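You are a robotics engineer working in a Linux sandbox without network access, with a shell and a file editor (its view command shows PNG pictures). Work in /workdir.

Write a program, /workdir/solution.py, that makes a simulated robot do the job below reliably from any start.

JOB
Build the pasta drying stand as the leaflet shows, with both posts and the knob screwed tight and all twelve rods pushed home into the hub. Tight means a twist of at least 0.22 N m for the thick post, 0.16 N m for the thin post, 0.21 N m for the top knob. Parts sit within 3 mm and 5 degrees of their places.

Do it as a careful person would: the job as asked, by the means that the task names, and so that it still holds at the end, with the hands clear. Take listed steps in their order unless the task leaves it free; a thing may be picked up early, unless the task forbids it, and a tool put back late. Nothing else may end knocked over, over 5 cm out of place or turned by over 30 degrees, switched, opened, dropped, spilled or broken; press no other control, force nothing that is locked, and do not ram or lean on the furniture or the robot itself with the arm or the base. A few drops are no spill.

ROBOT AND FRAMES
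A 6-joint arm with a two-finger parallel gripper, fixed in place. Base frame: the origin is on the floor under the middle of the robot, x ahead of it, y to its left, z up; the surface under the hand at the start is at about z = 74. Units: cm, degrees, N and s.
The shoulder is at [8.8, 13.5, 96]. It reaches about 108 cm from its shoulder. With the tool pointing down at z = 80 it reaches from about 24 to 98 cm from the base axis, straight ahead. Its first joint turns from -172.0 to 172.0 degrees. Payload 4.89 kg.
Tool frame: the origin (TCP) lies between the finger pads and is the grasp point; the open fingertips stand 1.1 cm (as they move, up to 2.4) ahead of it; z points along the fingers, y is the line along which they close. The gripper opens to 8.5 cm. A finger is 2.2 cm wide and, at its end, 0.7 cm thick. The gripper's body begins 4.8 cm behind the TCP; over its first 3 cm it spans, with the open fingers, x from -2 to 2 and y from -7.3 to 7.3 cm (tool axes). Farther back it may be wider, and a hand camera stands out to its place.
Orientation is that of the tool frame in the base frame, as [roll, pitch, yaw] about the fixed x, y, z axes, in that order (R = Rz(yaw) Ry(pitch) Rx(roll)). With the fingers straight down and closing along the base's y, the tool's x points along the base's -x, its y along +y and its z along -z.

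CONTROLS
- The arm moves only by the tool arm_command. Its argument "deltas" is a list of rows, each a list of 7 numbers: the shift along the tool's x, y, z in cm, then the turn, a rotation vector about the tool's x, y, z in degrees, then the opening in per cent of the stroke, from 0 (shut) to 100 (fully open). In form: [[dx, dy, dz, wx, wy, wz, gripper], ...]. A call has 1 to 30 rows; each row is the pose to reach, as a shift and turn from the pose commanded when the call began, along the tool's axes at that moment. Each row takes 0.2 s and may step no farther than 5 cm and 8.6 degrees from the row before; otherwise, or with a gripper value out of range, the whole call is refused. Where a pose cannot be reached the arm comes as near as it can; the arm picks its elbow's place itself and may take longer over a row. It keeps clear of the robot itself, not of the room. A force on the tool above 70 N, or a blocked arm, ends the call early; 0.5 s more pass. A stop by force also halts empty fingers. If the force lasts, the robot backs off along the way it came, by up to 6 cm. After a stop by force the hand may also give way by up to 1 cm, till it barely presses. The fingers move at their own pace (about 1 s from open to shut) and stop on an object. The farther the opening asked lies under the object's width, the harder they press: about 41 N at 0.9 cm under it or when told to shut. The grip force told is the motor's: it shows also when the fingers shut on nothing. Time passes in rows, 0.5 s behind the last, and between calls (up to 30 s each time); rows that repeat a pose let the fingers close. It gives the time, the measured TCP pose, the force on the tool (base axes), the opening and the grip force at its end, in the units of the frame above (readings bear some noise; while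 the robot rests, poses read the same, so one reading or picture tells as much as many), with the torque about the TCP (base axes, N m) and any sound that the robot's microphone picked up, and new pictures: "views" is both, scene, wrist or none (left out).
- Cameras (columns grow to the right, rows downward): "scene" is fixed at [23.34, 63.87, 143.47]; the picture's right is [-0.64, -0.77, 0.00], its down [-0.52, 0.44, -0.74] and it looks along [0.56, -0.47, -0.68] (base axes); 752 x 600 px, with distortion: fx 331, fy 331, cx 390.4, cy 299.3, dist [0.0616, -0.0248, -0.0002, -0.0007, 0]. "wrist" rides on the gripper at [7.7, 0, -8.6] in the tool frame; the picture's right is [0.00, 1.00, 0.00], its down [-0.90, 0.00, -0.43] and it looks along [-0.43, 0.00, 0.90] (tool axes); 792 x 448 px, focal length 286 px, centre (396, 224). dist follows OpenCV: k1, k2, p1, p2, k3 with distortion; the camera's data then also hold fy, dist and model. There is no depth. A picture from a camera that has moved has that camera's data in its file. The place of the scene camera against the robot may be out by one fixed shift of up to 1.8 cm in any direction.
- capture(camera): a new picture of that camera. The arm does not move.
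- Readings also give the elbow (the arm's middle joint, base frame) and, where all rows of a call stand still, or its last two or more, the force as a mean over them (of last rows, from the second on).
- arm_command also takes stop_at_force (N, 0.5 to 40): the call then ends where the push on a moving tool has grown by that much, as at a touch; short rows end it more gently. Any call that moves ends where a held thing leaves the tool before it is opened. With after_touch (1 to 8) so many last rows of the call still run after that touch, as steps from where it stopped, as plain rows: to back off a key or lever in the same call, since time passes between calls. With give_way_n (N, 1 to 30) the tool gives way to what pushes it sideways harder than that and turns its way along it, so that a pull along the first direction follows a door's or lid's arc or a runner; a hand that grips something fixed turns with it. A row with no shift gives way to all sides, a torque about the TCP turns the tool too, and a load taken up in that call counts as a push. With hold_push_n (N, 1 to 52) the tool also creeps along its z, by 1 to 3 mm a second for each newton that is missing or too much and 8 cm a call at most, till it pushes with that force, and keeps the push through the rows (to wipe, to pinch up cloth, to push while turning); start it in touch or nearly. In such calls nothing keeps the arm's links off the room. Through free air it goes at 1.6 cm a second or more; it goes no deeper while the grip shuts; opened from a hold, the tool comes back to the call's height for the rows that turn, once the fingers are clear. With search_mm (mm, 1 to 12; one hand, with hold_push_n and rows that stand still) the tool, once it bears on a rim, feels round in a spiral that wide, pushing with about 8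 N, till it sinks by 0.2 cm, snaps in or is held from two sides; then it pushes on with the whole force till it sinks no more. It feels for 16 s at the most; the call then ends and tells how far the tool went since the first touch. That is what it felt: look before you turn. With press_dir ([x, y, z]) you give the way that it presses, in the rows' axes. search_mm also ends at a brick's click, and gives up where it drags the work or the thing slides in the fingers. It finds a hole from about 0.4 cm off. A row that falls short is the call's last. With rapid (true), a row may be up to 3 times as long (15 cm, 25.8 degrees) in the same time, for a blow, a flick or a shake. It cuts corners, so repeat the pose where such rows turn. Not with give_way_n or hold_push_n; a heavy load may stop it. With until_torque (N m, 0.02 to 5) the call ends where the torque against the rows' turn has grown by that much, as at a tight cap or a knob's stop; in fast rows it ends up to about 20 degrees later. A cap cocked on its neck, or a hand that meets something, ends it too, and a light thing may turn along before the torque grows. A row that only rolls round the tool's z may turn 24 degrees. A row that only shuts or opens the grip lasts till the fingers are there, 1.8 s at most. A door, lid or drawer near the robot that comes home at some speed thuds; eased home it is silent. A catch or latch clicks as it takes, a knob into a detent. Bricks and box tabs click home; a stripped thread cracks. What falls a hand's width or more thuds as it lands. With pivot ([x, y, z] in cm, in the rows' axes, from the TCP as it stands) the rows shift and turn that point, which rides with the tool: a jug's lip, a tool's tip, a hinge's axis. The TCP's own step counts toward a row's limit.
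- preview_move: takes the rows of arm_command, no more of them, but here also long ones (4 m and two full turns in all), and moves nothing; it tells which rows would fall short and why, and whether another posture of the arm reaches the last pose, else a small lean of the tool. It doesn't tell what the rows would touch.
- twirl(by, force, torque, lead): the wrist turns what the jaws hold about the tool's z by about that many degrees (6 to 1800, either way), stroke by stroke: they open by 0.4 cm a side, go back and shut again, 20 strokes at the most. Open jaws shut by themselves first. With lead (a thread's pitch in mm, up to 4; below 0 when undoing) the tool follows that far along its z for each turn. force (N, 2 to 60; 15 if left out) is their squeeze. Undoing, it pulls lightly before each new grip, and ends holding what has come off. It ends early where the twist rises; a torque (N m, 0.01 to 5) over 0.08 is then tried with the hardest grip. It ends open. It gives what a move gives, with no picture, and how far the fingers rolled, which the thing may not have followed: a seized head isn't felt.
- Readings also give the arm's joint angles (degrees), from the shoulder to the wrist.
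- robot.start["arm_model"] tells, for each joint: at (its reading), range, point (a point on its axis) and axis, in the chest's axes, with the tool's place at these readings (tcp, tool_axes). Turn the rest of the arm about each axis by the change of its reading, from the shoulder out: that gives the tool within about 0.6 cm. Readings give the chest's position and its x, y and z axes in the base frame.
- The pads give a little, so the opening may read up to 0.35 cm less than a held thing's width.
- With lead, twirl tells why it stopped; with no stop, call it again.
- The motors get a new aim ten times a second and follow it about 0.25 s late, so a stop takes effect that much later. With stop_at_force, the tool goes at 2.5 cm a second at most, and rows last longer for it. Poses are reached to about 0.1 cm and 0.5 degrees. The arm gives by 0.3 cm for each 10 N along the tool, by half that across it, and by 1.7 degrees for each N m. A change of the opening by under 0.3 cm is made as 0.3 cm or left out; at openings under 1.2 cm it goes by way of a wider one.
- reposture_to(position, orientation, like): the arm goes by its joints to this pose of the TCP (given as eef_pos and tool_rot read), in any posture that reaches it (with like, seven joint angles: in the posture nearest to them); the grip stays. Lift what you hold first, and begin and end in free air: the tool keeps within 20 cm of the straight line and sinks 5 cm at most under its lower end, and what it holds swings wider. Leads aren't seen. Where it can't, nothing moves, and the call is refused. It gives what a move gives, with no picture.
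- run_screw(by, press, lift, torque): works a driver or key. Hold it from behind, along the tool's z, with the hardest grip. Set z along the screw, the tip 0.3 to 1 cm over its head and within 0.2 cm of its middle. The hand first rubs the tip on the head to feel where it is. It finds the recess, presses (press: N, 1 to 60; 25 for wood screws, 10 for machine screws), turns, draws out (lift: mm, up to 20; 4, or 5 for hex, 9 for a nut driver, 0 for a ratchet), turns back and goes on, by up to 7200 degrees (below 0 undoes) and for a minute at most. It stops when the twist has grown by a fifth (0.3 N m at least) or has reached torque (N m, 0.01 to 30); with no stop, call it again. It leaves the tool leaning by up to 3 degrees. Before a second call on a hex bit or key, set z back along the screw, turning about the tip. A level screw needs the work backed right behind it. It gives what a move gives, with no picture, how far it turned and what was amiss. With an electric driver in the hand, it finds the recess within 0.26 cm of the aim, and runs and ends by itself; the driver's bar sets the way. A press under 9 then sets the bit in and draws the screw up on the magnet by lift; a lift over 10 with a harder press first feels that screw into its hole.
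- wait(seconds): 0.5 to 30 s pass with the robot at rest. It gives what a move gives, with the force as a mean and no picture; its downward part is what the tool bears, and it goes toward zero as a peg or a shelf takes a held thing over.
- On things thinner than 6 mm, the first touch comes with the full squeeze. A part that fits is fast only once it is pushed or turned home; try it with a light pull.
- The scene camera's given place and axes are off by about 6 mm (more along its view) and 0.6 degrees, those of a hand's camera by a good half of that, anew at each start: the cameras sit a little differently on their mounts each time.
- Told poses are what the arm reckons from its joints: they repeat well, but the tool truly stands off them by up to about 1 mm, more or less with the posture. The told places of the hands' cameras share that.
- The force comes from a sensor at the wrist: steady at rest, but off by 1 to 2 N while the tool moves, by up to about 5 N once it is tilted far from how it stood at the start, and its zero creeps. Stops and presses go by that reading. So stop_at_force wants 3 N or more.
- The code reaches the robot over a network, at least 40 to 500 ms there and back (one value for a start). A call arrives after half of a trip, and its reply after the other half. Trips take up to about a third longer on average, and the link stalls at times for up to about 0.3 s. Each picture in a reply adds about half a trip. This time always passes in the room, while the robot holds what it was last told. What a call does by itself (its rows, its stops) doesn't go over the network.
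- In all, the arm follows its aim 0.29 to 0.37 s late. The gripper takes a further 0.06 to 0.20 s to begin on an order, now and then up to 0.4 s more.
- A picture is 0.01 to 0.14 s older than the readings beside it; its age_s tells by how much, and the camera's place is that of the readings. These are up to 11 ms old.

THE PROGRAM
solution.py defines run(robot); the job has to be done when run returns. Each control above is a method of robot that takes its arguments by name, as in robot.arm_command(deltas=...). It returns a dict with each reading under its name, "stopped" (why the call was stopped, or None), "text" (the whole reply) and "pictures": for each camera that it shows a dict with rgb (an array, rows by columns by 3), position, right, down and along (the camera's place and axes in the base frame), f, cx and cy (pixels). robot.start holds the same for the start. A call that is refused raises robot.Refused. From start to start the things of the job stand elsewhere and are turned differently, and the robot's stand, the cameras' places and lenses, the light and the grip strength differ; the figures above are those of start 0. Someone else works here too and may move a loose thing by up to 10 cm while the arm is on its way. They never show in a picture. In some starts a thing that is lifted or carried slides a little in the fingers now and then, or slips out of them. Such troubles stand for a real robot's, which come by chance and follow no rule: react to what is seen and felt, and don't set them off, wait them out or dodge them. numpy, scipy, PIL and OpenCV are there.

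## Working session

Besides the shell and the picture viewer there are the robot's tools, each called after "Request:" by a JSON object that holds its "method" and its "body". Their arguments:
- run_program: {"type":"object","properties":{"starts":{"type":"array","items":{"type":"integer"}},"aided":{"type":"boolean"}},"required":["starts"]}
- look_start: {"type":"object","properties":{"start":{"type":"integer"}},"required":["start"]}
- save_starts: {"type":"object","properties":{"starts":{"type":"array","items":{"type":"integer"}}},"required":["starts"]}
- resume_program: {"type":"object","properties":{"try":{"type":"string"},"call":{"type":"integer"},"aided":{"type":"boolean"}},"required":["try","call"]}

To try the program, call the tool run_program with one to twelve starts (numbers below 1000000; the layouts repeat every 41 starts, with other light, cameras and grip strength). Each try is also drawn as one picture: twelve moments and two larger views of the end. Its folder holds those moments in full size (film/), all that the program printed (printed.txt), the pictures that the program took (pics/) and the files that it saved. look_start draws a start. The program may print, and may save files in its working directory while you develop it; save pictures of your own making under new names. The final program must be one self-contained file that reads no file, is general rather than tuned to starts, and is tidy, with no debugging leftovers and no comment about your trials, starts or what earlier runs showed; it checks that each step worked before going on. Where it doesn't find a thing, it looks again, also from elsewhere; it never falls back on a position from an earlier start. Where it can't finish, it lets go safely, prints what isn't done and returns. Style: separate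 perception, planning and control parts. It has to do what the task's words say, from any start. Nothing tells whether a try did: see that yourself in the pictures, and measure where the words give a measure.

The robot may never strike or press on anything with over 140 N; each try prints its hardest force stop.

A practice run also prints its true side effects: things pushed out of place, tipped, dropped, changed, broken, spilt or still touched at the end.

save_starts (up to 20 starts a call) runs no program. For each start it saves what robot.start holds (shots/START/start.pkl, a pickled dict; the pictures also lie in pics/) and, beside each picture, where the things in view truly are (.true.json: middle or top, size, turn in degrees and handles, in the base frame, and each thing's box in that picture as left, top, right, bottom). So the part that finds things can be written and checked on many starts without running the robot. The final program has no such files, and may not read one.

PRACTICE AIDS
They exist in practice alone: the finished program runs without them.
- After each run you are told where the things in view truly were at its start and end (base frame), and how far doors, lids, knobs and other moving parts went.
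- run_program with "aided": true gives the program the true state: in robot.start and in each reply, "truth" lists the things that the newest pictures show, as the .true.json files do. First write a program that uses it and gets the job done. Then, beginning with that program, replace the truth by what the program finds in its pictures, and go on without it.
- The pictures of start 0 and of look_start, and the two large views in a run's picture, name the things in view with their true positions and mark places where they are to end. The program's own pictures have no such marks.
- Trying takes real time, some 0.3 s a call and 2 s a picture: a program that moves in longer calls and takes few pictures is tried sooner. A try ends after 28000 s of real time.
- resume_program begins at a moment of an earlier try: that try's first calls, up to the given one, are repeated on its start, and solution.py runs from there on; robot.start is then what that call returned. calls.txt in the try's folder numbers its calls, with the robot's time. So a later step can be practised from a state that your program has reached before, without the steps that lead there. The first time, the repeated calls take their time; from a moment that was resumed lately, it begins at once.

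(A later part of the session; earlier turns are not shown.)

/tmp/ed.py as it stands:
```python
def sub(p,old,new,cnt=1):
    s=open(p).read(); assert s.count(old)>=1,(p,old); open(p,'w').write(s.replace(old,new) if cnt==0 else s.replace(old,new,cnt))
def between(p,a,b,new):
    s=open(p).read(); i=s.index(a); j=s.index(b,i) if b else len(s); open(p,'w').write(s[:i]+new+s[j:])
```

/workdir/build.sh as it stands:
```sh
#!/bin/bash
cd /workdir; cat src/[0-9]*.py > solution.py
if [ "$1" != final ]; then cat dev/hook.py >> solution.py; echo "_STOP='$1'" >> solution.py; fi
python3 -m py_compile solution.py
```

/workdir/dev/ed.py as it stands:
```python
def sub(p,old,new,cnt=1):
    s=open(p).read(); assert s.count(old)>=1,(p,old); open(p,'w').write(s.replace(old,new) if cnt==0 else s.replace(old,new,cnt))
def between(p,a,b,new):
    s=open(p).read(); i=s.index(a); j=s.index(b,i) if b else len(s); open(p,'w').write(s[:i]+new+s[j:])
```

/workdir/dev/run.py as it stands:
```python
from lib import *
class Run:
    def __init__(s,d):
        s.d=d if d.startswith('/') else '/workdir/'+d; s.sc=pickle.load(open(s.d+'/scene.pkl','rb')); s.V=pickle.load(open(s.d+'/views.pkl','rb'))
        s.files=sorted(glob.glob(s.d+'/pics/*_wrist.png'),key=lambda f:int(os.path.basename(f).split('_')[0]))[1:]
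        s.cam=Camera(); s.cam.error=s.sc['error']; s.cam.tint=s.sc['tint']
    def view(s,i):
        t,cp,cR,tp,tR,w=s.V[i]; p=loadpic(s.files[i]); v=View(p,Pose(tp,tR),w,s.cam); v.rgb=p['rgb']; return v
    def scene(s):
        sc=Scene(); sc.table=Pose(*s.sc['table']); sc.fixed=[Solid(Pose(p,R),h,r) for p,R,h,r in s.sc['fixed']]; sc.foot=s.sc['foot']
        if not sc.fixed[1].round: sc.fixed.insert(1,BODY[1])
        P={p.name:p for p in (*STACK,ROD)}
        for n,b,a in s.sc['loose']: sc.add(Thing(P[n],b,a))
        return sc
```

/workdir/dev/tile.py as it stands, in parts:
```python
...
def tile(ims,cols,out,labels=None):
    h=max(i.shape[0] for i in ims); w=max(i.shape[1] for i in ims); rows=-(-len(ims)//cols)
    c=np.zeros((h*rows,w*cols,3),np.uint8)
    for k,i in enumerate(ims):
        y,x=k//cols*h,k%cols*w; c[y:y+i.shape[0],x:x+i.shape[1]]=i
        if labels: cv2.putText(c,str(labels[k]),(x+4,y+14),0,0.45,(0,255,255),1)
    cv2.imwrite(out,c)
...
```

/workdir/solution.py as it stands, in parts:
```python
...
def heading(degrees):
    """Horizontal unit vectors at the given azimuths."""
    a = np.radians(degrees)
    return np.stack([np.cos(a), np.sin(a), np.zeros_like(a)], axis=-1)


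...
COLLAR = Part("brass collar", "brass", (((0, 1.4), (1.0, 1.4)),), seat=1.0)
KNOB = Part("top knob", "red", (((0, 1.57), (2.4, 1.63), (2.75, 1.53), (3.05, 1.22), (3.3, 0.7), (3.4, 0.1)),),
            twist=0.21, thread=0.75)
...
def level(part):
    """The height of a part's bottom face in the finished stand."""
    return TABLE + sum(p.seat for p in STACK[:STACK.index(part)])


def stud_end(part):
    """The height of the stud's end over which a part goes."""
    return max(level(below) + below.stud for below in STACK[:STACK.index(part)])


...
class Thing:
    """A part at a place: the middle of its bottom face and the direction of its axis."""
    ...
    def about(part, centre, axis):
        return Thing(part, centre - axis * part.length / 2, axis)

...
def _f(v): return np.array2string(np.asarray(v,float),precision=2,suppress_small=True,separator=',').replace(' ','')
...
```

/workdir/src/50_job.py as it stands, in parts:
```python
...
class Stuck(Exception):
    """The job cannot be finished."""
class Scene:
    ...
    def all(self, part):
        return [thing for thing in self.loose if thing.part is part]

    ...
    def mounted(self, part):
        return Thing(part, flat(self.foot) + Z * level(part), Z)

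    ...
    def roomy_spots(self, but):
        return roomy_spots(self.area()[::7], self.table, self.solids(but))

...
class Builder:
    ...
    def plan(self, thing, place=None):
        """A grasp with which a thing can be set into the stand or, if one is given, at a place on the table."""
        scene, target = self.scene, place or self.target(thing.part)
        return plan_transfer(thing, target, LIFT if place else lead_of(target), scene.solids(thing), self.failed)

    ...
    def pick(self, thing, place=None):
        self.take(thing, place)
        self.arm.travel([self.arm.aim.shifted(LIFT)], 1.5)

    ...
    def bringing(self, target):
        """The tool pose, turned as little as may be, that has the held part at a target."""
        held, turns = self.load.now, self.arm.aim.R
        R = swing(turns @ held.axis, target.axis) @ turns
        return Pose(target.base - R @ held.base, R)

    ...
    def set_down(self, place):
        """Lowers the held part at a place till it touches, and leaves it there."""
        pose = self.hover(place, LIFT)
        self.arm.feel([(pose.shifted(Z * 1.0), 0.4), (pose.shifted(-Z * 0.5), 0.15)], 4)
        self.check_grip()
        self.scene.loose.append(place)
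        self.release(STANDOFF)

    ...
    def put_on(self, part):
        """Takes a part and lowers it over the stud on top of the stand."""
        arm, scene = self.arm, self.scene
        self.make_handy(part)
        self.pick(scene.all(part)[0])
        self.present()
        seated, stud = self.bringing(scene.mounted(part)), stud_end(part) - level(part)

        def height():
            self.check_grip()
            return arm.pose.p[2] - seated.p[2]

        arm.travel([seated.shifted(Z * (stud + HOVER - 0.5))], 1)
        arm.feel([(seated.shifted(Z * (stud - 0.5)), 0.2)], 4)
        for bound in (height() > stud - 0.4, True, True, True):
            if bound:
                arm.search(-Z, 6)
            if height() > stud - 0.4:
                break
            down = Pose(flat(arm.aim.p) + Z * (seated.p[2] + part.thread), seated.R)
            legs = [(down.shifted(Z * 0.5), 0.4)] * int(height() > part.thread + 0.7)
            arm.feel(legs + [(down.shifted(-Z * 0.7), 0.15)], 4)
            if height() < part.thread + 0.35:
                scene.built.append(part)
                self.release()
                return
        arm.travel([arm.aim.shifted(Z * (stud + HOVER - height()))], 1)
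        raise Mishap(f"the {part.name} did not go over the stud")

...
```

Request:
{"method": "run_program", "body": {"starts": [25,27,30,31,32,34,35,37,39,16]}}

```text
start 25: the program ran to its end; ended at 1030 s after 450 calls; force stops 0; side effects: none; picture: runs/051_start25/film.png
truly, at the start (base frame, cm): marble foot middle [56.9, -32.2, 76.2], turned -153.0 degrees; flour dish middle [92.5, -12.6, 75.2], turned -138.0 degrees; rod hub middle [44.1, -70.4, 75.8], turned 50.0 degrees; brass collar middle [72.6, -18.5, 74.5], turned -50.0 degrees; drying rod middle [81.8, 11.5, 76.1], turned -22.0 degrees; drying rod middle [80.6, 8.6, 76.1], turned -22.0 degrees; drying rod middle [79.4, 5.6, 76.1], turned -22.0 degrees; drying rod middle [78.2, 2.7, 76.1], turned -22.0 degrees; drying rod middle [76.9, -0.3, 76.1], turned -22.0 degrees; drying rod middle [75.7, -3.3, 76.1], turned -22.0 degrees; drying rod middle [38.8, -40.4, 76.1], turned -36.0 degrees; drying rod middle [36.9, -43.0, 76.1], turned -36.0 degrees; drying rod middle [35.1, -45.6, 76.1], turned -36.0 degrees; drying rod middle [33.2, -48.1, 76.1], turned -36.0 degrees; drying rod middle [31.3, -50.7, 76.1], turned -36.0 degrees; drying rod middle [29.4, -53.3, 76.1], turned -36.0 degrees
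truly, at the end (base frame, cm): marble foot middle [56.9, -32.2, 76.2], turned -153.0 degrees; flour dish middle [57.0, -32.3, 77.4], turned -171.0 degrees; rod hub middle [56.9, -32.2, 95.9], turned 85.0 degrees; brass collar middle [56.9, -32.3, 98.2], turned 86.0 degrees; drying rod middle [81.8, 11.5, 76.1], turned -22.0 degrees; drying rod middle [80.6, 8.6, 76.1], turned -22.0 degrees; drying rod middle [79.4, 5.6, 76.1], turned -22.0 degrees; drying rod middle [78.2, 2.7, 76.1], turned -22.0 degrees; drying rod middle [76.9, -0.3, 76.1], turned -22.0 degrees; drying rod middle [75.7, -3.3, 76.1], turned -22.0 degrees; drying rod middle [38.8, -40.4, 76.1], turned -36.0 degrees; drying rod middle [36.9, -43.0, 76.1], turned -36.0 degrees; drying rod middle [35.1, -45.6, 76.1], turned -36.0 degrees; drying rod middle [33.2, -48.1, 76.1], turned -36.0 degrees; drying rod middle [31.3, -50.7, 76.1], turned -36.0 degrees; drying rod middle [29.4, -53.3, 76.1], turned -36.0 degrees
Trying again: practice drop of the flour dish.
Trying again: practice drop of the thick post.
The thick post is tight at 0.42 N m.
Trying again: practice drop of the thin post.
The thin post is tight at 0.29 N m.
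Trying again: the rod hub is not between the fingers.
Trying again: practice drop of the rod hub.
Trying again: practice drop of the brass collar.
Trying again: practice drop of the top knob.
The top knob is tight at 0.30 N m.
Not finished (practice ends). Left to do: 12 rods not home.

start 27: the program ran to its end; ended at 1063 s after 480 calls; force stops 0; side effects: none; picture: runs/051_start27/film.png
truly, at the start (base frame, cm): marble foot middle [45.5, -30.0, 76.2], turned -11.0 degrees; flour dish middle [94.3, -21.7, 75.2], turned 108.0 degrees; rod hub middle [34.8, -68.9, 75.8], turned 9.0 degrees; brass collar middle [61.7, -51.1, 74.5], turned 0.0 degrees; drying rod middle [76.2, 0.7, 76.1], turned -63.0 degrees; drying rod middle [73.4, -0.8, 76.1], turned -63.0 degrees; drying rod middle [70.5, -2.2, 76.1], turned -63.0 degrees; drying rod middle [67.7, -3.7, 76.1], turned -63.0 degrees; drying rod middle [64.8, -5.1, 76.1], turned -63.0 degrees; drying rod middle [62.0, -6.6, 76.1], turned -63.0 degrees; drying rod middle [28.0, -37.9, 76.1], turned -37.0 degrees; drying rod middle [26.1, -40.5, 76.1], turned -37.0 degrees; drying rod middle [24.2, -43.1, 76.1], turned -37.0 degrees; drying rod middle [22.2, -45.6, 76.1], turned -37.0 degrees; drying rod middle [20.3, -48.2, 76.1], turned -37.0 degrees; drying rod middle [18.4, -50.8, 76.1], turned -37.0 degrees
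truly, at the end (base frame, cm): marble foot middle [45.3, -30.0, 76.2], turned -13.0 degrees; flour dish middle [45.3, -30.0, 77.4], turned 64.0 degrees; rod hub middle [45.4, -30.0, 95.9], turned 32.0 degrees; drying rod middle [77.0, 0.0, 76.4], turned -68.0 degrees; drying rod middle [73.4, -0.8, 76.1], turned -63.0 degrees; drying rod middle [70.5, -2.2, 76.1], turned -63.0 degrees; drying rod middle [67.7, -3.7, 76.1], turned -63.0 degrees; drying rod middle [64.8, -5.1, 76.1], turned -63.0 degrees; drying rod middle [62.0, -6.6, 76.1], turned -63.0 degrees; drying rod middle [28.0, -37.9, 76.1], turned -37.0 degrees; drying rod middle [26.1, -40.5, 76.1], turned -37.0 degrees; drying rod middle [24.2, -43.1, 76.1], turned -37.0 degrees; drying rod middle [22.2, -45.6, 76.1], turned -37.0 degrees; drying rod middle [20.3, -48.2, 76.1], turned -37.0 degrees; drying rod middle [18.4, -50.8, 76.1], turned -37.0 degrees; thick post middle [45.3, -30.0, 82.0], turned 102.0 degrees
Trying again: practice drop of the flour dish.
Trying again: practice drop of the thick post.
The thick post is tight at 0.40 N m.
Trying again: practice drop of the thin post.
The thin post is tight at 0.46 N m.
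Trying again: practice drop of the rod hub.
Trying again: practice drop of the brass collar.
Trying again: a move was stopped: stopped in row 6: the held thing left the tool; the commanded pose is now the measured one.
Trying again: practice drop of the top knob.
The top knob is tight at 0.31 N m.
Not finished (practice ends). Left to do: 12 rods not home.

start 30: the program ran to its end; ended at 1097 s after 417 calls; force stops 0; side effects: none; picture: runs/051_start30/film.png
truly, at the start (base frame, cm): marble foot middle [69.5, -19.1, 76.2], turned 45.0 degrees; flour dish middle [110.2, -12.7, 75.2], turned 50.0 degrees; rod hub middle [68.4, -65.4, 75.8], turned 122.0 degrees; brass collar middle [101.6, -27.6, 74.5], turned -155.0 degrees; drying rod middle [97.0, 11.4, 76.1], turned -48.0 degrees; drying rod middle [94.6, 9.2, 76.1], turned -48.0 degrees; drying rod middle [92.2, 7.1, 76.1], turned -48.0 degrees; drying rod middle [89.9, 4.9, 76.1], turned -48.0 degrees; drying rod middle [87.5, 2.8, 76.1], turned -48.0 degrees; drying rod middle [85.1, 0.6, 76.1], turned -48.0 degrees; drying rod middle [46.6, -34.8, 76.1], turned -6.0 degrees; drying rod middle [46.3, -38.0, 76.1], turned -6.0 degrees; drying rod middle [45.9, -41.2, 76.1], turned -6.0 degrees; drying rod middle [45.6, -44.4, 76.1], turned -6.0 degrees; drying rod middle [45.3, -47.6, 76.1], turned -6.0 degrees; drying rod middle [45.0, -50.8, 76.1], turned -6.0 degrees
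truly, at the end (base frame, cm): marble foot middle [69.3, -19.0, 76.2], turned 46.0 degrees; flour dish middle [69.3, -19.1, 77.4], turned 48.0 degrees; rod hub middle [69.2, -19.0, 95.9], turned 150.0 degrees; brass collar middle [41.3, -65.9, 75.3], turned 95.0 degrees; drying rod middle [97.0, 11.4, 76.1], turned -48.0 degrees; drying rod middle [94.6, 9.2, 76.1], turned -48.0 degrees; drying rod middle [92.2, 7.1, 76.1], turned -48.0 degrees; drying rod middle [89.9, 4.9, 76.1], turned -48.0 degrees; drying rod middle [87.5, 2.8, 76.1], turned -48.0 degrees; drying rod middle [85.1, 0.6, 76.1], turned -48.0 degrees; drying rod middle [46.6, -34.8, 76.1], turned -6.0 degrees; drying rod middle [46.3, -38.0, 76.1], turned -6.0 degrees; drying rod middle [45.9, -41.2, 76.1], turned -6.0 degrees; drying rod middle [45.6, -44.4, 76.1], turned -6.0 degrees; drying rod middle [45.3, -47.6, 76.1], turned -6.0 degrees; drying rod middle [45.0, -50.8, 76.1], turned -6.0 degrees
Trying again: practice drop of the flour dish.
Trying again: practice drop of the thick post.
The thick post is tight at 0.32 N m.
Trying again: practice drop of the thin post.
The thin post is tight at 0.23 N m.
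Trying again: practice drop of the rod hub.
Trying again: practice drop of the brass collar.
Trying again: the brass collar cannot be made out in the hand.
Trying again: the brass collar did not go over the stud.
Trying again: the brass collar did not go over the stud.
Trying again: the brass collar cannot reach its place as it is held.
Trying again: the brass collar cannot reach its place as it is held.
Not finished (a step failed again and again). Left to do: brass collar not on, top knob not on, 12 rods not home.

start 31: the program ran to its end; ended at 925 s after 431 calls; force stops 0; side effects: none; picture: runs/051_start31/film.png
truly, at the start (base frame, cm): marble foot middle [68.7, -37.3, 76.2], turned -116.0 degrees; flour dish middle [93.5, -19.8, 75.2], turned -110.0 degrees; rod hub middle [48.1, -76.9, 75.8], turned -157.0 degrees; brass collar middle [63.1, -11.6, 74.5], turned 21.0 degrees; drying rod middle [83.3, -0.4, 76.1], turned -40.0 degrees; drying rod middle [81.3, -2.9, 76.1], turned -40.0 degrees; drying rod middle [79.2, -5.3, 76.1], turned -40.0 degrees; drying rod middle [77.2, -7.8, 76.1], turned -40.0 degrees; drying rod middle [75.2, -10.3, 76.1], turned -40.0 degrees; drying rod middle [73.1, -12.7, 76.1], turned -40.0 degrees; drying rod middle [39.8, -43.3, 76.1], turned -49.0 degrees; drying rod middle [37.4, -45.4, 76.1], turned -49.0 degrees; drying rod middle [34.9, -47.4, 76.1], turned -49.0 degrees; drying rod middle [32.5, -49.5, 76.1], turned -49.0 degrees; drying rod middle [30.1, -51.6, 76.1], turned -49.0 degrees; drying rod middle [27.6, -53.7, 76.1], turned -49.0 degrees
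truly, at the end (base frame, cm): marble foot middle [68.7, -37.3, 76.2], turned -116.0 degrees; flour dish middle [68.8, -37.2, 77.4], turned -124.0 degrees; rod hub middle [68.8, -37.3, 95.9], turned -144.0 degrees; brass collar middle [68.7, -37.3, 98.2], turned -12.0 degrees; drying rod middle [83.3, -0.4, 76.1], turned -40.0 degrees; drying rod middle [81.3, -2.9, 76.1], turned -40.0 degrees; drying rod middle [79.2, -5.3, 76.1], turned -40.0 degrees; drying rod middle [77.2, -7.8, 76.1], turned -40.0 degrees; drying rod middle [75.2, -10.3, 76.1], turned -40.0 degrees; drying rod middle [73.1, -12.7, 76.1], turned -40.0 degrees; drying rod middle [39.8, -43.3, 76.1], turned -49.0 degrees; drying rod middle [37.4, -45.4, 76.1], turned -49.0 degrees; drying rod middle [34.9, -47.4, 76.1], turned -49.0 degrees; drying rod middle [32.5, -49.5, 76.1], turned -49.0 degrees; drying rod middle [30.1, -51.6, 76.1], turned -49.0 degrees; drying rod middle [27.6, -53.7, 76.1], turned -49.0 degrees
Trying again: practice drop of the flour dish.
Trying again: practice drop of the thick post.
The thick post is tight at 0.34 N m.
Trying again: practice drop of the thin post.
The thin post is tight at 0.30 N m.
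Trying again: practice drop of the rod hub.
Trying again: practice drop of the brass collar.
Trying again: practice drop of the top knob.
The top knob is tight at 0.36 N m.
Not finished (practice ends). Left to do: 12 rods not home.

start 32: the program ran to its end; ended at 788 s after 352 calls; force stops 0; side effects: none; picture: runs/051_start32/film.png
truly, at the start (base frame, cm): marble foot middle [84.3, -36.6, 76.2], turned -115.0 degrees; flour dish middle [104.9, -23.4, 75.2], turned 39.0 degrees; rod hub middle [75.1, -56.1, 75.8], turned 47.0 degrees; brass collar middle [74.7, -4.3, 74.5], turned 114.0 degrees; drying rod middle [96.1, 2.0, 76.1], turned -38.0 degrees; drying rod middle [94.1, -0.5, 76.1], turned -38.0 degrees; drying rod middle [92.1, -3.0, 76.1], turned -38.0 degrees; drying rod middle [90.1, -5.6, 76.1], turned -38.0 degrees; drying rod middle [88.1, -8.1, 76.1], turned -38.0 degrees; drying rod middle [86.1, -10.6, 76.1], turned -38.0 degrees; drying rod middle [59.7, -43.6, 76.1], turned -40.0 degrees; drying rod middle [57.6, -46.1, 76.1], turned -40.0 degrees; drying rod middle [55.5, -48.5, 76.1], turned -40.0 degrees; drying rod middle [53.5, -50.9, 76.1], turned -40.0 degrees; drying rod middle [51.4, -53.4, 76.1], turned -40.0 degrees; drying rod middle [49.3, -55.8, 76.1], turned -40.0 degrees
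truly, at the end (base frame, cm): marble foot middle [84.3, -36.6, 76.2], turned -114.0 degrees; flour dish middle [84.4, -36.6, 77.4], turned 24.0 degrees; rod hub middle [84.4, -36.6, 95.9], turned 73.0 degrees; brass collar middle [84.3, -36.7, 98.2], turned -158.0 degrees; drying rod middle [96.1, 2.0, 76.1], turned -38.0 degrees; drying rod middle [94.1, -0.5, 76.1], turned -38.0 degrees; drying rod middle [92.1, -3.0, 76.1], turned -38.0 degrees; drying rod middle [90.1, -5.6, 76.1], turned -38.0 degrees; drying rod middle [88.1, -8.1, 76.1], turned -38.0 degrees; drying rod middle [86.1, -10.6, 76.1], turned -38.0 degrees; drying rod middle [59.7, -43.6, 76.1], turned -40.0 degrees; drying rod middle [57.6, -46.1, 76.1], turned -40.0 degrees; drying rod middle [55.5, -48.5, 76.1], turned -40.0 degrees; drying rod middle [53.5, -50.9, 76.1], turned -40.0 degrees; drying rod middle [51.4, -53.4, 76.1], turned -40.0 degrees; drying rod middle [49.3, -55.8, 76.1], turned -40.0 degrees
Trying again: practice drop of the flour dish.
Trying again: practice drop of the thick post.
The thick post is tight at 0.35 N m.
Trying again: practice drop of the thin post.
The thin post is tight at 0.28 N m.
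Trying again: practice drop of the rod hub.
Trying again: practice drop of the brass collar.
Trying again: practice drop of the top knob.
Trying again: the top knob is not in the hand.
Not finished (the top knob is out of reach). Left to do: top knob not on, 12 rods not home.

start 34: the program ran to its end; ended at 950 s after 464 calls; force stops 0; side effects: ps rod on the floor; picture: runs/051_start34/film.png
truly, at the start (base frame, cm): marble foot middle [72.8, -17.1, 76.2], turned -64.0 degrees; flour dish middle [103.1, -10.5, 75.2], turned -130.0 degrees; rod hub middle [55.3, -59.3, 75.8], turned 112.0 degrees; brass collar middle [86.5, -33.2, 74.5], turned 167.0 degrees; drying rod middle [93.2, 11.5, 76.1], turned -77.0 degrees; drying rod middle [90.0, 10.7, 76.1], turned -77.0 degrees; drying rod middle [86.9, 10.0, 76.1], turned -77.0 degrees; drying rod middle [83.8, 9.3, 76.1], turned -77.0 degrees; drying rod middle [80.7, 8.5, 76.1], turned -77.0 degrees; drying rod middle [77.6, 7.8, 76.1], turned -77.0 degrees; drying rod middle [51.3, -41.7, 76.1], turned -53.0 degrees; drying rod middle [48.7, -43.6, 76.1], turned -53.0 degrees; drying rod middle [46.2, -45.5, 76.1], turned -53.0 degrees; drying rod middle [43.6, -47.4, 76.1], turned -53.0 degrees; drying rod middle [41.0, -49.4, 76.1], turned -53.0 degrees; drying rod middle [38.5, -51.3, 76.1], turned -53.0 degrees
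truly, at the end (base frame, cm): marble foot middle [72.8, -17.1, 76.2], turned -64.0 degrees; flour dish middle [72.8, -17.1, 77.4], turned -148.0 degrees; rod hub middle [72.8, -17.2, 95.9], turned 152.0 degrees; brass collar middle [72.9, -17.1, 98.2], turned 163.0 degrees; drying rod middle [93.3, 11.5, 76.1], turned -77.0 degrees; drying rod middle [90.0, 11.0, 76.1], turned -77.0 degrees; drying rod middle [87.0, 10.1, 76.1], turned -77.0 degrees; drying rod middle [68.4, 36.4, 0.5], turned 115.0 degrees; drying rod middle [80.7, 8.5, 76.1], turned -77.0 degrees; drying rod middle [77.6, 7.8, 76.1], turned -77.0 degrees; drying rod middle [51.3, -41.7, 76.1], turned -53.0 degrees; drying rod middle [48.7, -43.6, 76.1], turned -53.0 degrees; drying rod middle [46.2, -45.5, 76.1], turned -53.0 degrees; drying rod middle [43.6, -47.4, 76.1], turned -53.0 degrees; drying rod middle [41.0, -49.4, 76.1], turned -53.0 degrees; drying rod middle [38.5, -51.3, 76.1], turned -53.0 degrees
Trying again: practice drop of the flour dish.
Trying again: practice drop of the thick post.
The thick post is tight at 0.52 N m.
Trying again: practice drop of the thin post.
Trying again: the thin post is not in the hand.
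The thin post is tight at 0.32 N m.
Trying again: practice drop of the rod hub.
Trying again: practice drop of the brass collar.
Trying again: practice drop of the top knob.
The top knob is tight at 0.33 N m.
Not finished (practice ends). Left to do: 12 rods not home.

start 35: the program ran to its end; ended at 1047 s after 489 calls; force stops 0; side effects: none; picture: runs/051_start35/film.png
truly, at the start (base frame, cm): marble foot middle [62.3, -10.3, 76.2], turned -61.0 degrees; flour dish middle [99.5, -21.5, 75.2], turned 119.0 degrees; rod hub middle [52.7, -70.1, 75.8], turned -92.0 degrees; brass collar middle [102.6, 1.3, 74.5], turned 65.0 degrees; drying rod middle [88.8, 10.5, 76.1], turned -35.0 degrees; drying rod middle [87.0, 7.9, 76.1], turned -35.0 degrees; drying rod middle [85.1, 5.3, 76.1], turned -35.0 degrees; drying rod middle [83.3, 2.7, 76.1], turned -35.0 degrees; drying rod middle [81.5, 0.1, 76.1], turned -35.0 degrees; drying rod middle [79.6, -2.6, 76.1], turned -35.0 degrees; drying rod middle [41.8, -37.7, 76.1], turned -27.0 degrees; drying rod middle [40.3, -40.6, 76.1], turned -27.0 degrees; drying rod middle [38.9, -43.4, 76.1], turned -27.0 degrees; drying rod middle [37.5, -46.3, 76.1], turned -27.0 degrees; drying rod middle [36.0, -49.2, 76.1], turned -27.0 degrees; drying rod middle [34.6, -52.0, 76.1], turned -27.0 degrees
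truly, at the end (base frame, cm): marble foot middle [62.4, -10.3, 76.2], turned -61.0 degrees; flour dish middle [62.3, -10.3, 77.4], turned 109.0 degrees; rod hub middle [62.4, -10.3, 95.9], turned -66.0 degrees; brass collar middle [62.3, -10.2, 98.2], turned 71.0 degrees; drying rod middle [88.8, 10.5, 76.1], turned -35.0 degrees; drying rod middle [87.0, 7.9, 76.1], turned -35.0 degrees; drying rod middle [85.1, 5.3, 76.1], turned -35.0 degrees; drying rod middle [83.3, 2.7, 76.1], turned -35.0 degrees; drying rod middle [81.5, 0.1, 76.1], turned -35.0 degrees; drying rod middle [79.6, -2.6, 76.1], turned -35.0 degrees; drying rod middle [41.8, -37.7, 76.1], turned -27.0 degrees; drying rod middle [40.3, -40.6, 76.1], turned -27.0 degrees; drying rod middle [38.9, -43.4, 76.1], turned -27.0 degrees; drying rod middle [37.5, -46.3, 76.1], turned -27.0 degrees; drying rod middle [36.0, -49.2, 76.1], turned -27.0 degrees; drying rod middle [34.6, -52.0, 76.1], turned -27.0 degrees
Trying again: practice drop of the flour dish.
Trying again: practice drop of the thick post.
The thick post is tight at 0.45 N m.
Trying again: practice drop of the thin post.
The thin post is tight at 0.22 N m.
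Trying again: the rod hub is not between the fingers.
Trying again: practice drop of the rod hub.
Trying again: practice drop of the brass collar.
Trying again: practice drop of the top knob.
The top knob is tight at 0.38 N m.
Not finished (practice ends). Left to do: 12 rods not home.

start 37: the program ran to its end; ended at 705 s after 346 calls; force stops 0; side effects: ps collar on the floor; picture: runs/051_start37/film.png
truly, at the start (base frame, cm): marble foot middle [73.0, -15.3, 76.2], turned -59.0 degrees; flour dish middle [109.2, -15.5, 75.2], turned -138.0 degrees; rod hub middle [60.7, -70.8, 75.8], turned 91.0 degrees; brass collar middle [103.2, -28.5, 74.5], turned 4.0 degrees; drying rod middle [99.3, 11.3, 76.1], turned -45.0 degrees; drying rod middle [97.1, 9.1, 76.1], turned -45.0 degrees; drying rod middle [94.8, 6.8, 76.1], turned -45.0 degrees; drying rod middle [92.5, 4.5, 76.1], turned -45.0 degrees; drying rod middle [90.3, 2.3, 76.1], turned -45.0 degrees; drying rod middle [88.0, 0.0, 76.1], turned -45.0 degrees; drying rod middle [44.8, -33.7, 76.1], turned -13.0 degrees; drying rod middle [44.1, -36.8, 76.1], turned -13.0 degrees; drying rod middle [43.3, -40.0, 76.1], turned -13.0 degrees; drying rod middle [42.6, -43.1, 76.1], turned -13.0 degrees; drying rod middle [41.9, -46.2, 76.1], turned -13.0 degrees; drying rod middle [41.1, -49.3, 76.1], turned -13.0 degrees
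truly, at the end (base frame, cm): marble foot middle [73.0, -15.2, 76.2], turned -59.0 degrees; flour dish middle [73.0, -15.3, 77.4], turned -141.0 degrees; rod hub middle [73.0, -15.3, 95.9], turned 128.0 degrees; drying rod middle [99.3, 11.3, 76.1], turned -45.0 degrees; drying rod middle [97.1, 9.1, 76.1], turned -45.0 degrees; drying rod middle [94.8, 6.8, 76.1], turned -45.0 degrees; drying rod middle [92.5, 4.5, 76.1], turned -45.0 degrees; drying rod middle [90.3, 2.3, 76.1], turned -45.0 degrees; drying rod middle [88.0, 0.0, 76.1], turned -45.0 degrees; drying rod middle [44.8, -33.7, 76.1], turned -13.0 degrees; drying rod middle [44.1, -36.8, 76.1], turned -13.0 degrees; drying rod middle [43.3, -40.0, 76.1], turned -13.0 degrees; drying rod middle [42.6, -43.1, 76.1], turned -13.0 degrees; drying rod middle [41.9, -46.2, 76.1], turned -13.0 degrees; drying rod middle [41.1, -49.3, 76.1], turned -13.0 degrees; thick post middle [73.0, -15.2, 82.0], turned 105.0 degrees
Trying again: practice drop of the flour dish.
Trying again: practice drop of the thick post.
The thick post is tight at 0.34 N m.
Trying again: practice drop of the thin post.
The thin post is tight at 0.24 N m.
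Trying again: practice drop of the rod hub.
Trying again: practice drop of the brass collar.
Not finished (the brass collar was not found). Left to do: brass collar not on, top knob not on, 12 rods not home.

start 39: the program ran to its end; ended at 1067 s after 497 calls; force stops 0; side effects: none; picture: runs/051_start39/film.png
truly, at the start (base frame, cm): marble foot middle [67.2, -42.3, 76.2], turned 134.0 degrees; flour dish middle [88.0, -28.2, 75.2], turned -139.0 degrees; rod hub middle [45.2, -73.5, 75.8], turned -129.0 degrees; brass collar middle [79.1, -49.8, 74.5], turned 19.0 degrees; drying rod middle [82.7, -9.5, 76.1], turned -57.0 degrees; drying rod middle [80.0, -11.3, 76.1], turned -57.0 degrees; drying rod middle [77.3, -13.0, 76.1], turned -57.0 degrees; drying rod middle [74.6, -14.7, 76.1], turned -57.0 degrees; drying rod middle [71.9, -16.4, 76.1], turned -57.0 degrees; drying rod middle [69.2, -18.2, 76.1], turned -57.0 degrees; drying rod middle [43.9, -44.7, 76.1], turned -34.0 degrees; drying rod middle [42.0, -47.3, 76.1], turned -34.0 degrees; drying rod middle [40.2, -50.0, 76.1], turned -34.0 degrees; drying rod middle [38.4, -52.6, 76.1], turned -34.0 degrees; drying rod middle [36.6, -55.3, 76.1], turned -34.0 degrees; drying rod middle [34.8, -57.9, 76.1], turned -34.0 degrees
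truly, at the end (base frame, cm): marble foot middle [67.2, -42.3, 76.2], turned 134.0 degrees; flour dish middle [67.2, -42.3, 77.4], turned -153.0 degrees; rod hub middle [67.2, -42.3, 95.9], turned -118.0 degrees; brass collar middle [67.1, -42.2, 98.2], turned 27.0 degrees; drying rod middle [82.7, -9.5, 76.1], turned -57.0 degrees; drying rod middle [80.0, -11.3, 76.1], turned -57.0 degrees; drying rod middle [77.3, -13.0, 76.1], turned -57.0 degrees; drying rod middle [74.6, -14.7, 76.1], turned -57.0 degrees; drying rod middle [71.9, -16.4, 76.1], turned -57.0 degrees; drying rod middle [69.2, -18.2, 76.1], turned -57.0 degrees; drying rod middle [43.9, -44.7, 76.1], turned -34.0 degrees; drying rod middle [42.0, -47.3, 76.1], turned -34.0 degrees; drying rod middle [40.2, -50.0, 76.1], turned -34.0 degrees; drying rod middle [38.4, -52.6, 76.1], turned -34.0 degrees; drying rod middle [36.6, -55.3, 76.1], turned -34.0 degrees; drying rod middle [34.8, -57.9, 76.1], turned -34.0 degrees
Trying again: practice drop of the flour dish.
Trying again: practice drop of the thick post.
The thick post is tight at 0.33 N m.
Trying again: practice drop of the thin post.
Trying again: the thin post is not between the fingers.
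The thin post is tight at 0.28 N m.
Trying again: practice drop of the rod hub.
Trying again: practice drop of the brass collar.
Trying again: practice drop of the top knob.
The top knob is tight at 0.29 N m.
Not finished (practice ends). Left to do: 12 rods not home.

start 16: the program ran to its end; ended at 978 s after 479 calls; force stops 0; side effects: none; picture: runs/051_start16/film.png
truly, at the start (base frame, cm): marble foot middle [68.3, -34.0, 76.2], turned 45.0 degrees; flour dish middle [101.3, -10.7, 75.2], turned -140.0 degrees; rod hub middle [48.6, -71.2, 75.8], turned -120.0 degrees; brass collar middle [71.9, -19.3, 74.5], turned 160.0 degrees; drying rod middle [87.7, 10.3, 76.1], turned -50.0 degrees; drying rod middle [85.3, 8.3, 76.1], turned -50.0 degrees; drying rod middle [82.8, 6.2, 76.1], turned -50.0 degrees; drying rod middle [80.4, 4.1, 76.1], turned -50.0 degrees; drying rod middle [78.0, 2.1, 76.1], turned -50.0 degrees; drying rod middle [75.5, 0.0, 76.1], turned -50.0 degrees; drying rod middle [43.9, -40.7, 76.1], turned -60.0 degrees; drying rod middle [41.2, -42.3, 76.1], turned -60.0 degrees; drying rod middle [38.4, -43.9, 76.1], turned -60.0 degrees; drying rod middle [35.6, -45.6, 76.1], turned -60.0 degrees; drying rod middle [32.9, -47.2, 76.1], turned -60.0 degrees; drying rod middle [30.1, -48.8, 76.1], turned -60.0 degrees
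truly, at the end (base frame, cm): marble foot middle [68.2, -34.0, 76.2], turned 43.0 degrees; flour dish middle [68.3, -34.0, 77.4], turned -178.0 degrees; rod hub middle [68.2, -34.0, 95.9], turned -98.0 degrees; brass collar middle [68.2, -34.0, 98.2], turned 141.0 degrees; drying rod middle [87.7, 10.3, 76.1], turned -50.0 degrees; drying rod middle [85.3, 8.3, 76.1], turned -50.0 degrees; drying rod middle [82.8, 6.2, 76.1], turned -50.0 degrees; drying rod middle [80.4, 4.1, 76.1], turned -50.0 degrees; drying rod middle [78.0, 2.1, 76.1], turned -50.0 degrees; drying rod middle [75.5, 0.0, 76.1], turned -50.0 degrees; drying rod middle [43.9, -40.7, 76.1], turned -60.0 degrees; drying rod middle [41.2, -42.3, 76.1], turned -60.0 degrees; drying rod middle [38.4, -43.9, 76.1], turned -60.0 degrees; drying rod middle [35.6, -45.6, 76.1], turned -60.0 degrees; drying rod middle [32.9, -47.2, 76.1], turned -60.0 degrees; drying rod middle [30.1, -48.8, 76.1], turned -60.0 degrees
Trying again: practice drop of the flour dish.
Trying again: the flour dish is not between the fingers.
Trying again: practice drop of the thick post.
The thick post is tight at 0.36 N m.
Trying again: practice drop of the thin post.
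The thin post is tight at 0.29 N m.
Trying again: practice drop of the rod hub.
Trying again: practice drop of the brass collar.
Trying again: practice drop of the top knob.
The top knob is tight at 0.37 N m.
Not finished (practice ends). Left to do: 12 rods not home.
```

```bash
cd /workdir && for s in 32 34 37; do echo "== $s"; grep -E "^## |^!! " runs/051_start$s/log.txt | cut -c1-130; done; echo == 30; awk '/drop brass/{f=1} f' runs/051_start30/log.txt | grep -vE "fit (fit_loose|fit_fallen)" | grep -E "^## |^!! |^>> (take|shift|put_back)|load|loose|grip|look" | cut -c1-150 | head -90
```

```text
== 32
## drop flour dish [0.04,-0.03,6.77] [-0.,-0.,1.]
!! put_on practice drop of the flour dish
## drop thick post [-16.59,3.23,9.43] [0.46,0.77,0.45]
!! put_on practice drop of the thick post
## found thick post [-17.84,13.35,1.79] [0.77,0.64,-0.] cpu 26
## drop thin post [-17.4,-21.62,12.75] [-0.,0.,1.]
!! put_on practice drop of the thin post
## found thin post [-20.36,-26.45,1.39] [-0.74,-0.67,-0.] cpu 11
## drop rod hub [-7.14,-7.89,25.63] [-0.01,-0.01,1.]
!! put_on practice drop of the rod hub
## found rod hub [-7.36,-7.78,3.83] [-0.37,-0.43,0.82] cpu 7
## drop brass collar [-5.18,22.47,17.3] [-0.,-0.02,1.]
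!! put_on practice drop of the brass collar
## found brass collar [-5.13,23.57,0.5] [-0.,0.,1.] cpu 4
## drop top knob [8.16,10.06,23.01] [0.01,0.,1.]
!! put_on practice drop of the top knob
## found top knob [19.41,5.79,1.62] [-0.92,0.4,0.] cpu 3
!! take the top knob is not in the hand
!! put_on the top knob is not in the hand
## found top knob [21.,5.08,1.7] [0.,-0.,1.] cpu 1
!! put_on the top knob is out of reach
== 34
## drop flour dish [8.91,2.23,8.86] [-0.01,-0.,1.]
!! put_on practice drop of the flour dish
## found flour dish [11.08,1.5,2.98] [0.25,0.01,0.97] cpu 3
## drop thick post [-6.26,-7.27,11.] [0.58,-0.27,0.77]
!! put_on practice drop of the thick post
## found thick post [-5.23,-27.93,1.8] [0.95,0.31,0.] cpu 16
## found thin post [-0.96,-30.65,4.25] [-0.,-0.,1.] cpu 9
## drop thin post [-0.71,-21.41,11.91] [0.,0.,1.]
!! put_on practice drop of the thin post
## found thin post [-0.73,-21.44,4.25] [-0.,0.,1.] cpu 10
!! check_load the thin post is not in the hand
!! put_on the thin post is not in the hand
## drop rod hub [-10.64,-21.24,19.88] [-0.,0.,1.]
!! put_on practice drop of the rod hub
## found rod hub [-9.82,-21.67,1.22] [-0.,0.,1.] cpu 5
## drop brass collar [13.75,-15.91,6.08] [0.,-0.,1.]
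!! put_on practice drop of the brass collar
## found brass collar [13.33,-16.1,0.5] [-0.,0.,1.] cpu 4
## drop top knob [12.39,16.1,19.82] [0.01,0.01,1.]
!! put_on practice drop of the top knob
## found top knob [18.49,28.62,3.54] [0.54,0.72,-0.44] cpu 3
== 37
## drop flour dish [23.64,-0.71,6.88] [-0.01,0.,1.]
!! put_on practice drop of the flour dish
## found flour dish [23.01,-0.63,3.03] [0.11,0.25,0.96] cpu 2
## drop thick post [-7.03,-15.21,9.71] [0.92,-0.23,0.31]
!! put_on practice drop of the thick post
## found thick post [-6.23,-25.57,1.79] [1.,-0.08,0.] cpu 17
## drop thin post [-2.73,-8.96,18.89] [0.,0.,1.]
!! put_on practice drop of the thin post
## found thin post [-5.07,-13.92,1.39] [-0.23,-0.97,-0.] cpu 11
## drop rod hub [-8.3,-37.89,13.21] [-0.,0.,1.]
!! put_on practice drop of the rod hub
## found rod hub [-8.24,-38.29,1.21] [-0.,0.,1.] cpu 2
## drop brass collar [-2.17,-0.94,30.] [-0.,0.,1.]
!! put_on practice drop of the brass collar
!! seek the brass collar was not found
!! recover the brass collar was not found
== 30
## drop brass collar [-8.32,-22.24,20.02] [0.,-0.,1.]
!! put_on practice drop of the brass collar
 c232 t703 let_go/grip 2 [60.97,-41.29,95.96] e [-0.07,0.02,-0.02] er [-0.2,0.1,0.1] q7 -8 F [-0.4,-0.2,-0.2] Tz -0.01 w 4.49 0.0  
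 c235 t707 go/grip 2 [57.95,-39.07,101.51] e [-0.04,0.,0.01] er [-0.1,0.,-0.1] q7 -12 F [-0.2,-0.3,-0.3] Tz 0.0 w 8.48 0.2  
 look 80
 look 81
 look 82
 look 83
 look 84
 look 85
## found brass collar [-8.34,-22.95,1.4] [0.79,0.61,0.] cpu 4
>> shift brass collar 
>> take brass collar 
 look 86
  loose resight brass collar [61.04,-41.94,75.4] d [-0.02,0.08,-0.] ang 6.2 sup 0.57 agr 0.56
 look 87
  loose take brass collar [61.02,-42.04,75.4] d [-0.02,-0.09,-0.] ang 2.8 sup 0.66 agr 0.71
 c244 t766 take/grip 2 [61.87,-41.48,76.69] e [-0.01,-0.05,-0.03] er [-0.,-0.1,0.1] q7 -67 F [-1.,0.7,0.] Tz 0.07 w 2.6 36.9  
 look 88
 look 89
>> check_load 
!! check_load the brass collar cannot be made out in the hand
!! put_on the brass collar cannot be made out in the hand
>> put_back
 c249 t786 release/grip 2 [42.32,-65.4,76.71] e [0.,0.,0.] er [0.,0.,0.] q7 -58 F [-0.8,0.7,0.2] Tz 0.05 w 4.6 0.2  
>> shift brass collar 
>> take brass collar 
 look 90
  loose resight brass collar [41.46,-65.41,75.4] d [0.16,-0.02,-0.] ang 2.7 sup 0.76 agr 0.72
 look 91
  loose take brass collar [41.42,-65.43,75.4] d [-0.04,-0.02,-0.] ang 1.3 sup 0.54 agr 0.51
 c254 t817 take/grip 2 [42.93,-65.38,76.58] e [0.07,-0.03,-0.] er [-0.1,-0.,0.3] q7 -53 F [-0.7,0.2,0.] Tz 0.04 w 2.6 37.2  
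 look 92
 look 93
>> check_load 
  load [0.59,-0.04,2.26] [-0.71,-0.,-0.71] agr 0.66 0.49 slid 0.00
!! put_on the brass collar did not go over the stud
>> put_back
 c270 t910 release/grip 2 [42.7,-65.35,76.61] e [0.,0.,0.] er [0.,0.,0.] q7 -50 F [-1.,0.1,0.] Tz 0.02 w 4.6 0.0  
>> shift brass collar 
>> take brass collar 
 look 94
  loose resight brass collar [41.25,-65.32,75.4] d [-0.05,0.07,-0.] ang 0.9 sup 0.70 agr 0.71
 look 95
  loose take brass collar [41.21,-65.26,75.4] d [-0.04,0.06,-0.] ang 0.6 sup 0.48 agr 0.46
 c275 t937 take/grip 2 [42.66,-65.36,76.58] e [0.01,-0.02,-0.] er [0.,-0.1,-0.1] q7 -50 F [-0.4,0.,-0.2] Tz 0.01 w 2.6 36.7  
 look 96
 look 97
>> check_load 
  load [0.55,0.1,2.22] [-0.71,-0.02,-0.71] agr 0.66 0.52 slid 0.00
!! put_on the brass collar did not go over the stud
>> put_back
 c291 t1015 release/grip 2 [42.64,-65.46,76.55] e [0.,0.,0.] er [0.,0.,0.] q7 -51 F [-0.1,0.4,-0.2] Tz 0.05 w 4.6 0.0  
>> shift brass collar 
>> take brass collar 
 look 98
  loose resight brass collar [41.25,-65.5,75.4] d [-0.05,-0.11,-0.] ang 2.6 sup 0.70 agr 0.69
 look 99
  loose take brass collar [41.2,-65.52,75.4] d [-0.05,-0.02,-0.] ang 1.4 sup 0.56 agr 0.53
 c296 t1044 take/grip 2 [42.7,-65.44,76.59] e [0.05,0.,0.01] er [0.1,-0.,0.1] q7 -53 F [-0.6,0.6,0.6] Tz 0.05 w 2.6 36.6  
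 look 100
!! put_on the brass collar cannot reach its place as it is held
>> put_back
 c300 t1052 release/grip 2 [42.88,-65.23,76.59] e [0.,0.,0.] er [0.,0.,0.] q7 -48 F [-0.4,0.5,0.] Tz 0.07 w 4.6 0.1  
>> shift brass collar 
>> take brass collar 
 look 101
  loose resight brass collar [41.44,-65.21,75.4] d [0.14,0.18,-0.] ang 0.3 sup 0.62 agr 0.62
 look 102
  loose take brass collar [41.38,-65.2,75.4] d [-0.06,0.,-0.] ang 3.2 sup 0.54 agr 0.52
 c305 t1080 take/grip 2 [42.85,-65.19,76.62] e [0.01,0.01,0.04] er [-0.,0.1,-0.2] q7 -51 F [0.,0.1,0.2] Tz 0.04 w 2.6 36.5  
 look 103
!! put_on the brass collar cannot reach its place as it is held
>> put_back
 c309 t1088 release/grip 2 [42.85,-65.73,76.61] e [0.,0.,0.] er [0.,-0.1,-0.] q7 -56 F [-0.5,0.3,0.3] Tz 0.04 w 4.6 0.0  
 c313 t1097 go/grip 2 [34.17,-38.87,115.95] e [0.06,0.03,-0.03] er [0.2,0.,0.1] q7 -16 F [0.1,-0.4,-0.4] Tz -0.01 w 8.48 0.0  
```

```bash
cd /workdir/dev && python3 - <<'E'
from run import *
r=Run('runs/051_start30')
ims=[]
for i in (86,87,88,89,90,91,92,93,97,100):
    v=r.view(i); im=v.rgb[...,::-1]; im=im[130:330,296:496] if i in(86,90) else im[210:410,296:496]
    ims.append(cv2.resize(np.ascontiguousarray(im),None,fx=1.6,fy=1.6,interpolation=cv2.INTER_CUBIC))
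tile(ims,5,'o.png',[86,87,88,89,90,91,92,93,97,100])
E
awk '/look 93/{f=1} /look 94/{f=0} f' ../runs/051_start30/log.txt | cut -c1-230
```

```text
 look 93
>> check_load 
  fit fit_held brass collar [69.96,-18.84,101.84] d [0.27,0.1,-0.12] ang 3.9 sup 0.93
  fit fit_held brass collar [71.95,-18.12,101.51] d [0.11,0.04,0.08] ang 0.9 sup 0.96
  load [0.59,-0.04,2.26] [-0.71,-0.,-0.71] agr 0.66 0.49 slid 0.00
  fit stand_in_place flour dish [69.21,-19.03,77.4] d [-0.18,0.04,-0.] ang 0.0 sup 0.97
 c257 t826 put_on/travel 2 [68.27,-19.4,103.] e [0.,0.03,-0.01] er [-0.,0.1,-0.] q7 -55 F [0.,-0.6,-1.] Tz 0.05 w 2.6 36.9  
 c258 t828 put_on/feel 6 [68.22,-19.47,102.15] e [0.,0.,0.] er [0.,0.,0.] q7 -55 F [-0.2,-0.8,-0.3] Tz 0.07 w 2.6 37.1 stopped in row 6: the force on the tool changed  
 c259 t850 put_on/search 3 [68.01,-19.37,100.12] e [0.,0.,0.] er [0.,0.,0.] q7 -54 F [2.1,-3.,3.5] Tz 0.02 w 2.6 36.4  ['the tool went since the first touch: [-0.18, 0.11, -0.01]']
 c260 t852 put_on/feel 8 [68.01,-19.38,100.12] e [0.,0.,0.] er [0.,0.,0.] q7 -54 F [0.8,-1.1,0.2] Tz 0.05 w 2.6 36.8 stopped in row 3: the force on the tool changed  
 c261 t869 put_on/search 3 [68.03,-19.59,100.13] e [0.02,-0.21,0.01] er [-1.,-0.6,-0.6] q7 -55 F [5.4,4.7,2.5] Tz 0.11 w 2.6 36.3  ['the tool went since the first touch: [0.03, -0.23, -0.01]']
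 c262 t870 put_on/feel 8 [68.04,-19.58,100.13] e [0.,0.,0.] er [0.,0.,0.] q7 -56 F [1.9,2.1,-0.1] Tz 0.08 w 2.6 36.8 stopped in row 3: the force on the tool changed  
 c263 t877 put_on/search 3 [67.99,-19.4,100.16] e [0.,0.,0.] er [0.,0.,0.] q7 -56 F [-0.1,-2.3,0.4] Tz 0.07 w 2.6 36.9 stopped in row 3: it sank and bears again, or is ['the tool went since the first touch: [-0.03, 0.18, 0.02]']
 c264 t878 put_on/feel 8 [67.99,-19.41,100.15] e [0.,0.,0.] er [0.,0.,0.] q7 -56 F [0.7,-1.8,-0.5] Tz 0.09 w 2.6 37.2 stopped in row 3: the force on the tool changed  
 c265 t896 put_on/search 3 [67.99,-19.55,100.14] e [0.,-0.14,-0.01] er [-1.5,-0.4,-0.6] q7 -58 F [-1.7,0.3,6.] Tz 0.08 w 2.6 36.6  ['the tool went since the first touch: [-0.01, -0.14, -0.01]']
 c266 t897 put_on/feel 8 [67.98,-19.52,100.15] e [0.,0.,0.] er [0.,0.,0.] q7 -58 F [0.2,-0.6,0.] Tz 0.1 w 2.6 37.1 stopped in row 4: the force on the tool changed  
 c267 t899 put_on/travel 5 [68.03,-19.58,103.44] e [0.05,-0.06,-0.07] er [0.2,0.4,0.6] q7 -57 F [0.5,-0.8,-1.6] Tz 0.07 w 2.6 36.5  
!! put_on the brass collar did not go over the stud
>> recover
>> put_back
 c268 t904 go/travel 21 [42.5,-65.27,79.73] e [-0.31,0.07,0.15] er [-0.,0.1,0.3] q7 -50 F [-0.8,0.6,-0.5] Tz 0.05 w 2.6 36.6  
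 c269 t908 set_down/feel 16 [42.7,-65.35,76.61] e [0.,0.,0.] er [0.,0.,0.] q7 -50 F [-0.8,0.4,0.3] Tz 0.07 w 2.6 37.2 stopped in row 16: the force on the tool changed 
 c270 t910 release/grip 2 [42.7,-65.35,76.61] e [0.,0.,0.] er [0.,0.,0.] q7 -50 F [-1.,0.1,0.] Tz 0.02 w 4.6 0.0  
 c271 t912 release/travel 6 [49.09,-65.31,82.94] e [0.03,0.04,-0.03] er [0.1,-0.,-0.] q7 -46 F [-1.,0.3,-0.5] Tz 0.0 w 4.6 0.1  
>> put_on brass collar
>> shift brass collar 
>> take brass collar 
 c272 t929 go/travel 2 [49.05,-65.42,82.92] e [-0.01,-0.03,-0.03] er [0.,0.,0.3] q7 -46 F [-0.6,0.5,-0.4] Tz 0.03 w 4.6 0.0  
```

View /workdir/dev/o.png

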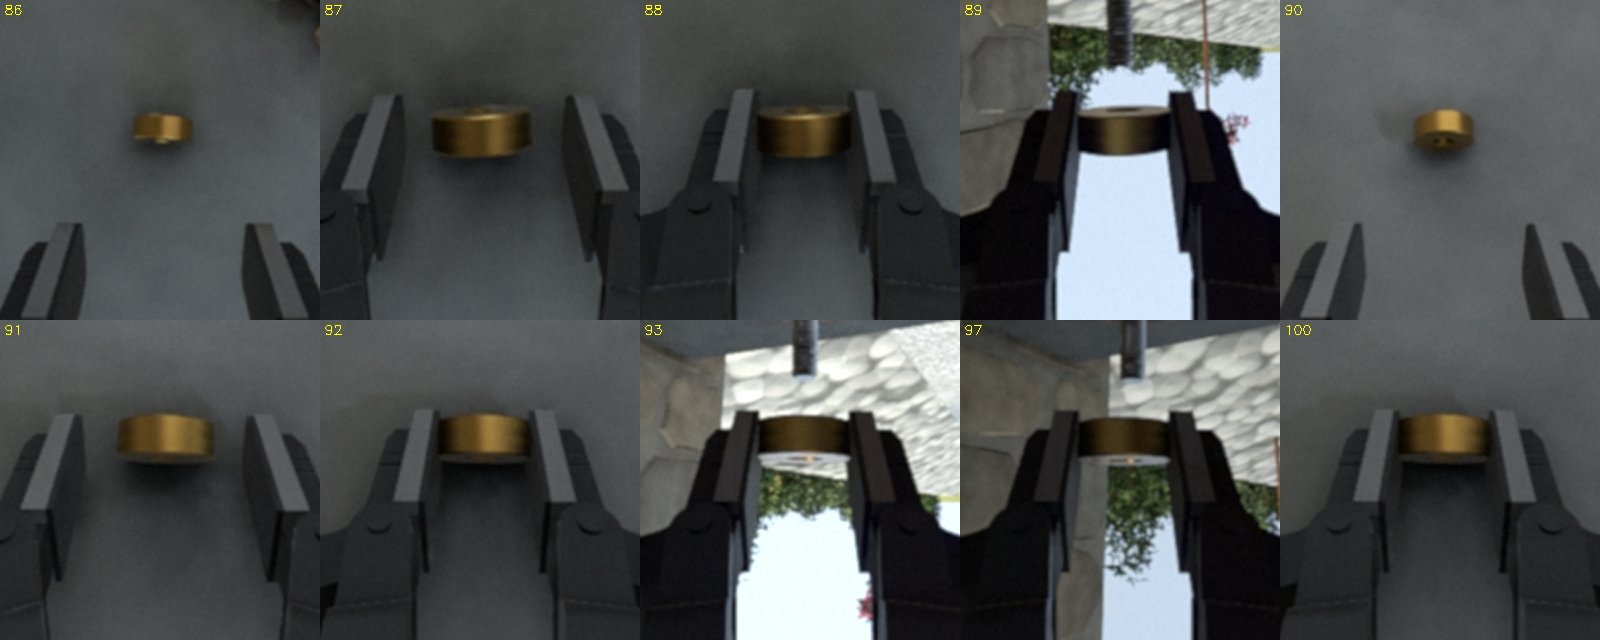

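```bash
cd /workdir && python3 - <<'E'
import sys; sys.path.insert(0,'dev')
from ed import *
J='src/50_job.py'
sub(J,'''        seated, stud = self.bringing(scene.mounted(part)), stud_end(part) - level(part)
''','''        seated, stud = self.bringing(scene.mounted(part)), stud_end(part) - level(part)
        leeway = 0.75 if part is COLLAR else 0.35     # leaning fingers reach past the thin collar and land first
''')
sub(J,"if height() < part.thread + 0.35:","if height() < part.thread + leeway:")
open('dev/rim.py','w').write('''

# ---- practice only: stand the collar on its rim first
_mount=Builder.mount; _did=[]
def mount(self,part):
    if part is COLLAR and not _did:
        _did.append(1); t=self.scene.all(part)[0]; rng=np.random.default_rng(int(time.time())%1000)
        places=[Thing.about(COLLAR,s+Z*1.4,heading(np.array(a))) for s in self.scene.roomy_spots(t) for a in np.arange(0,360,30.)]
        for i in rng.permutation(len(places)):
            if self.plan(t,places[i]):
                self.pick(t,places[i]); self.set_down(places[i]); print('stood on rim',_f(places[i].centre),_f(places[i].axis)); break
    if part is KNOB: raise Stuck('practice ends')
    return _mount(self,part)
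Builder.mount=mount
''')
E
./build.sh all && cat dev/rim.py >> solution.py && python3 -m py_compile solution.py
```

```text
(no output)
```

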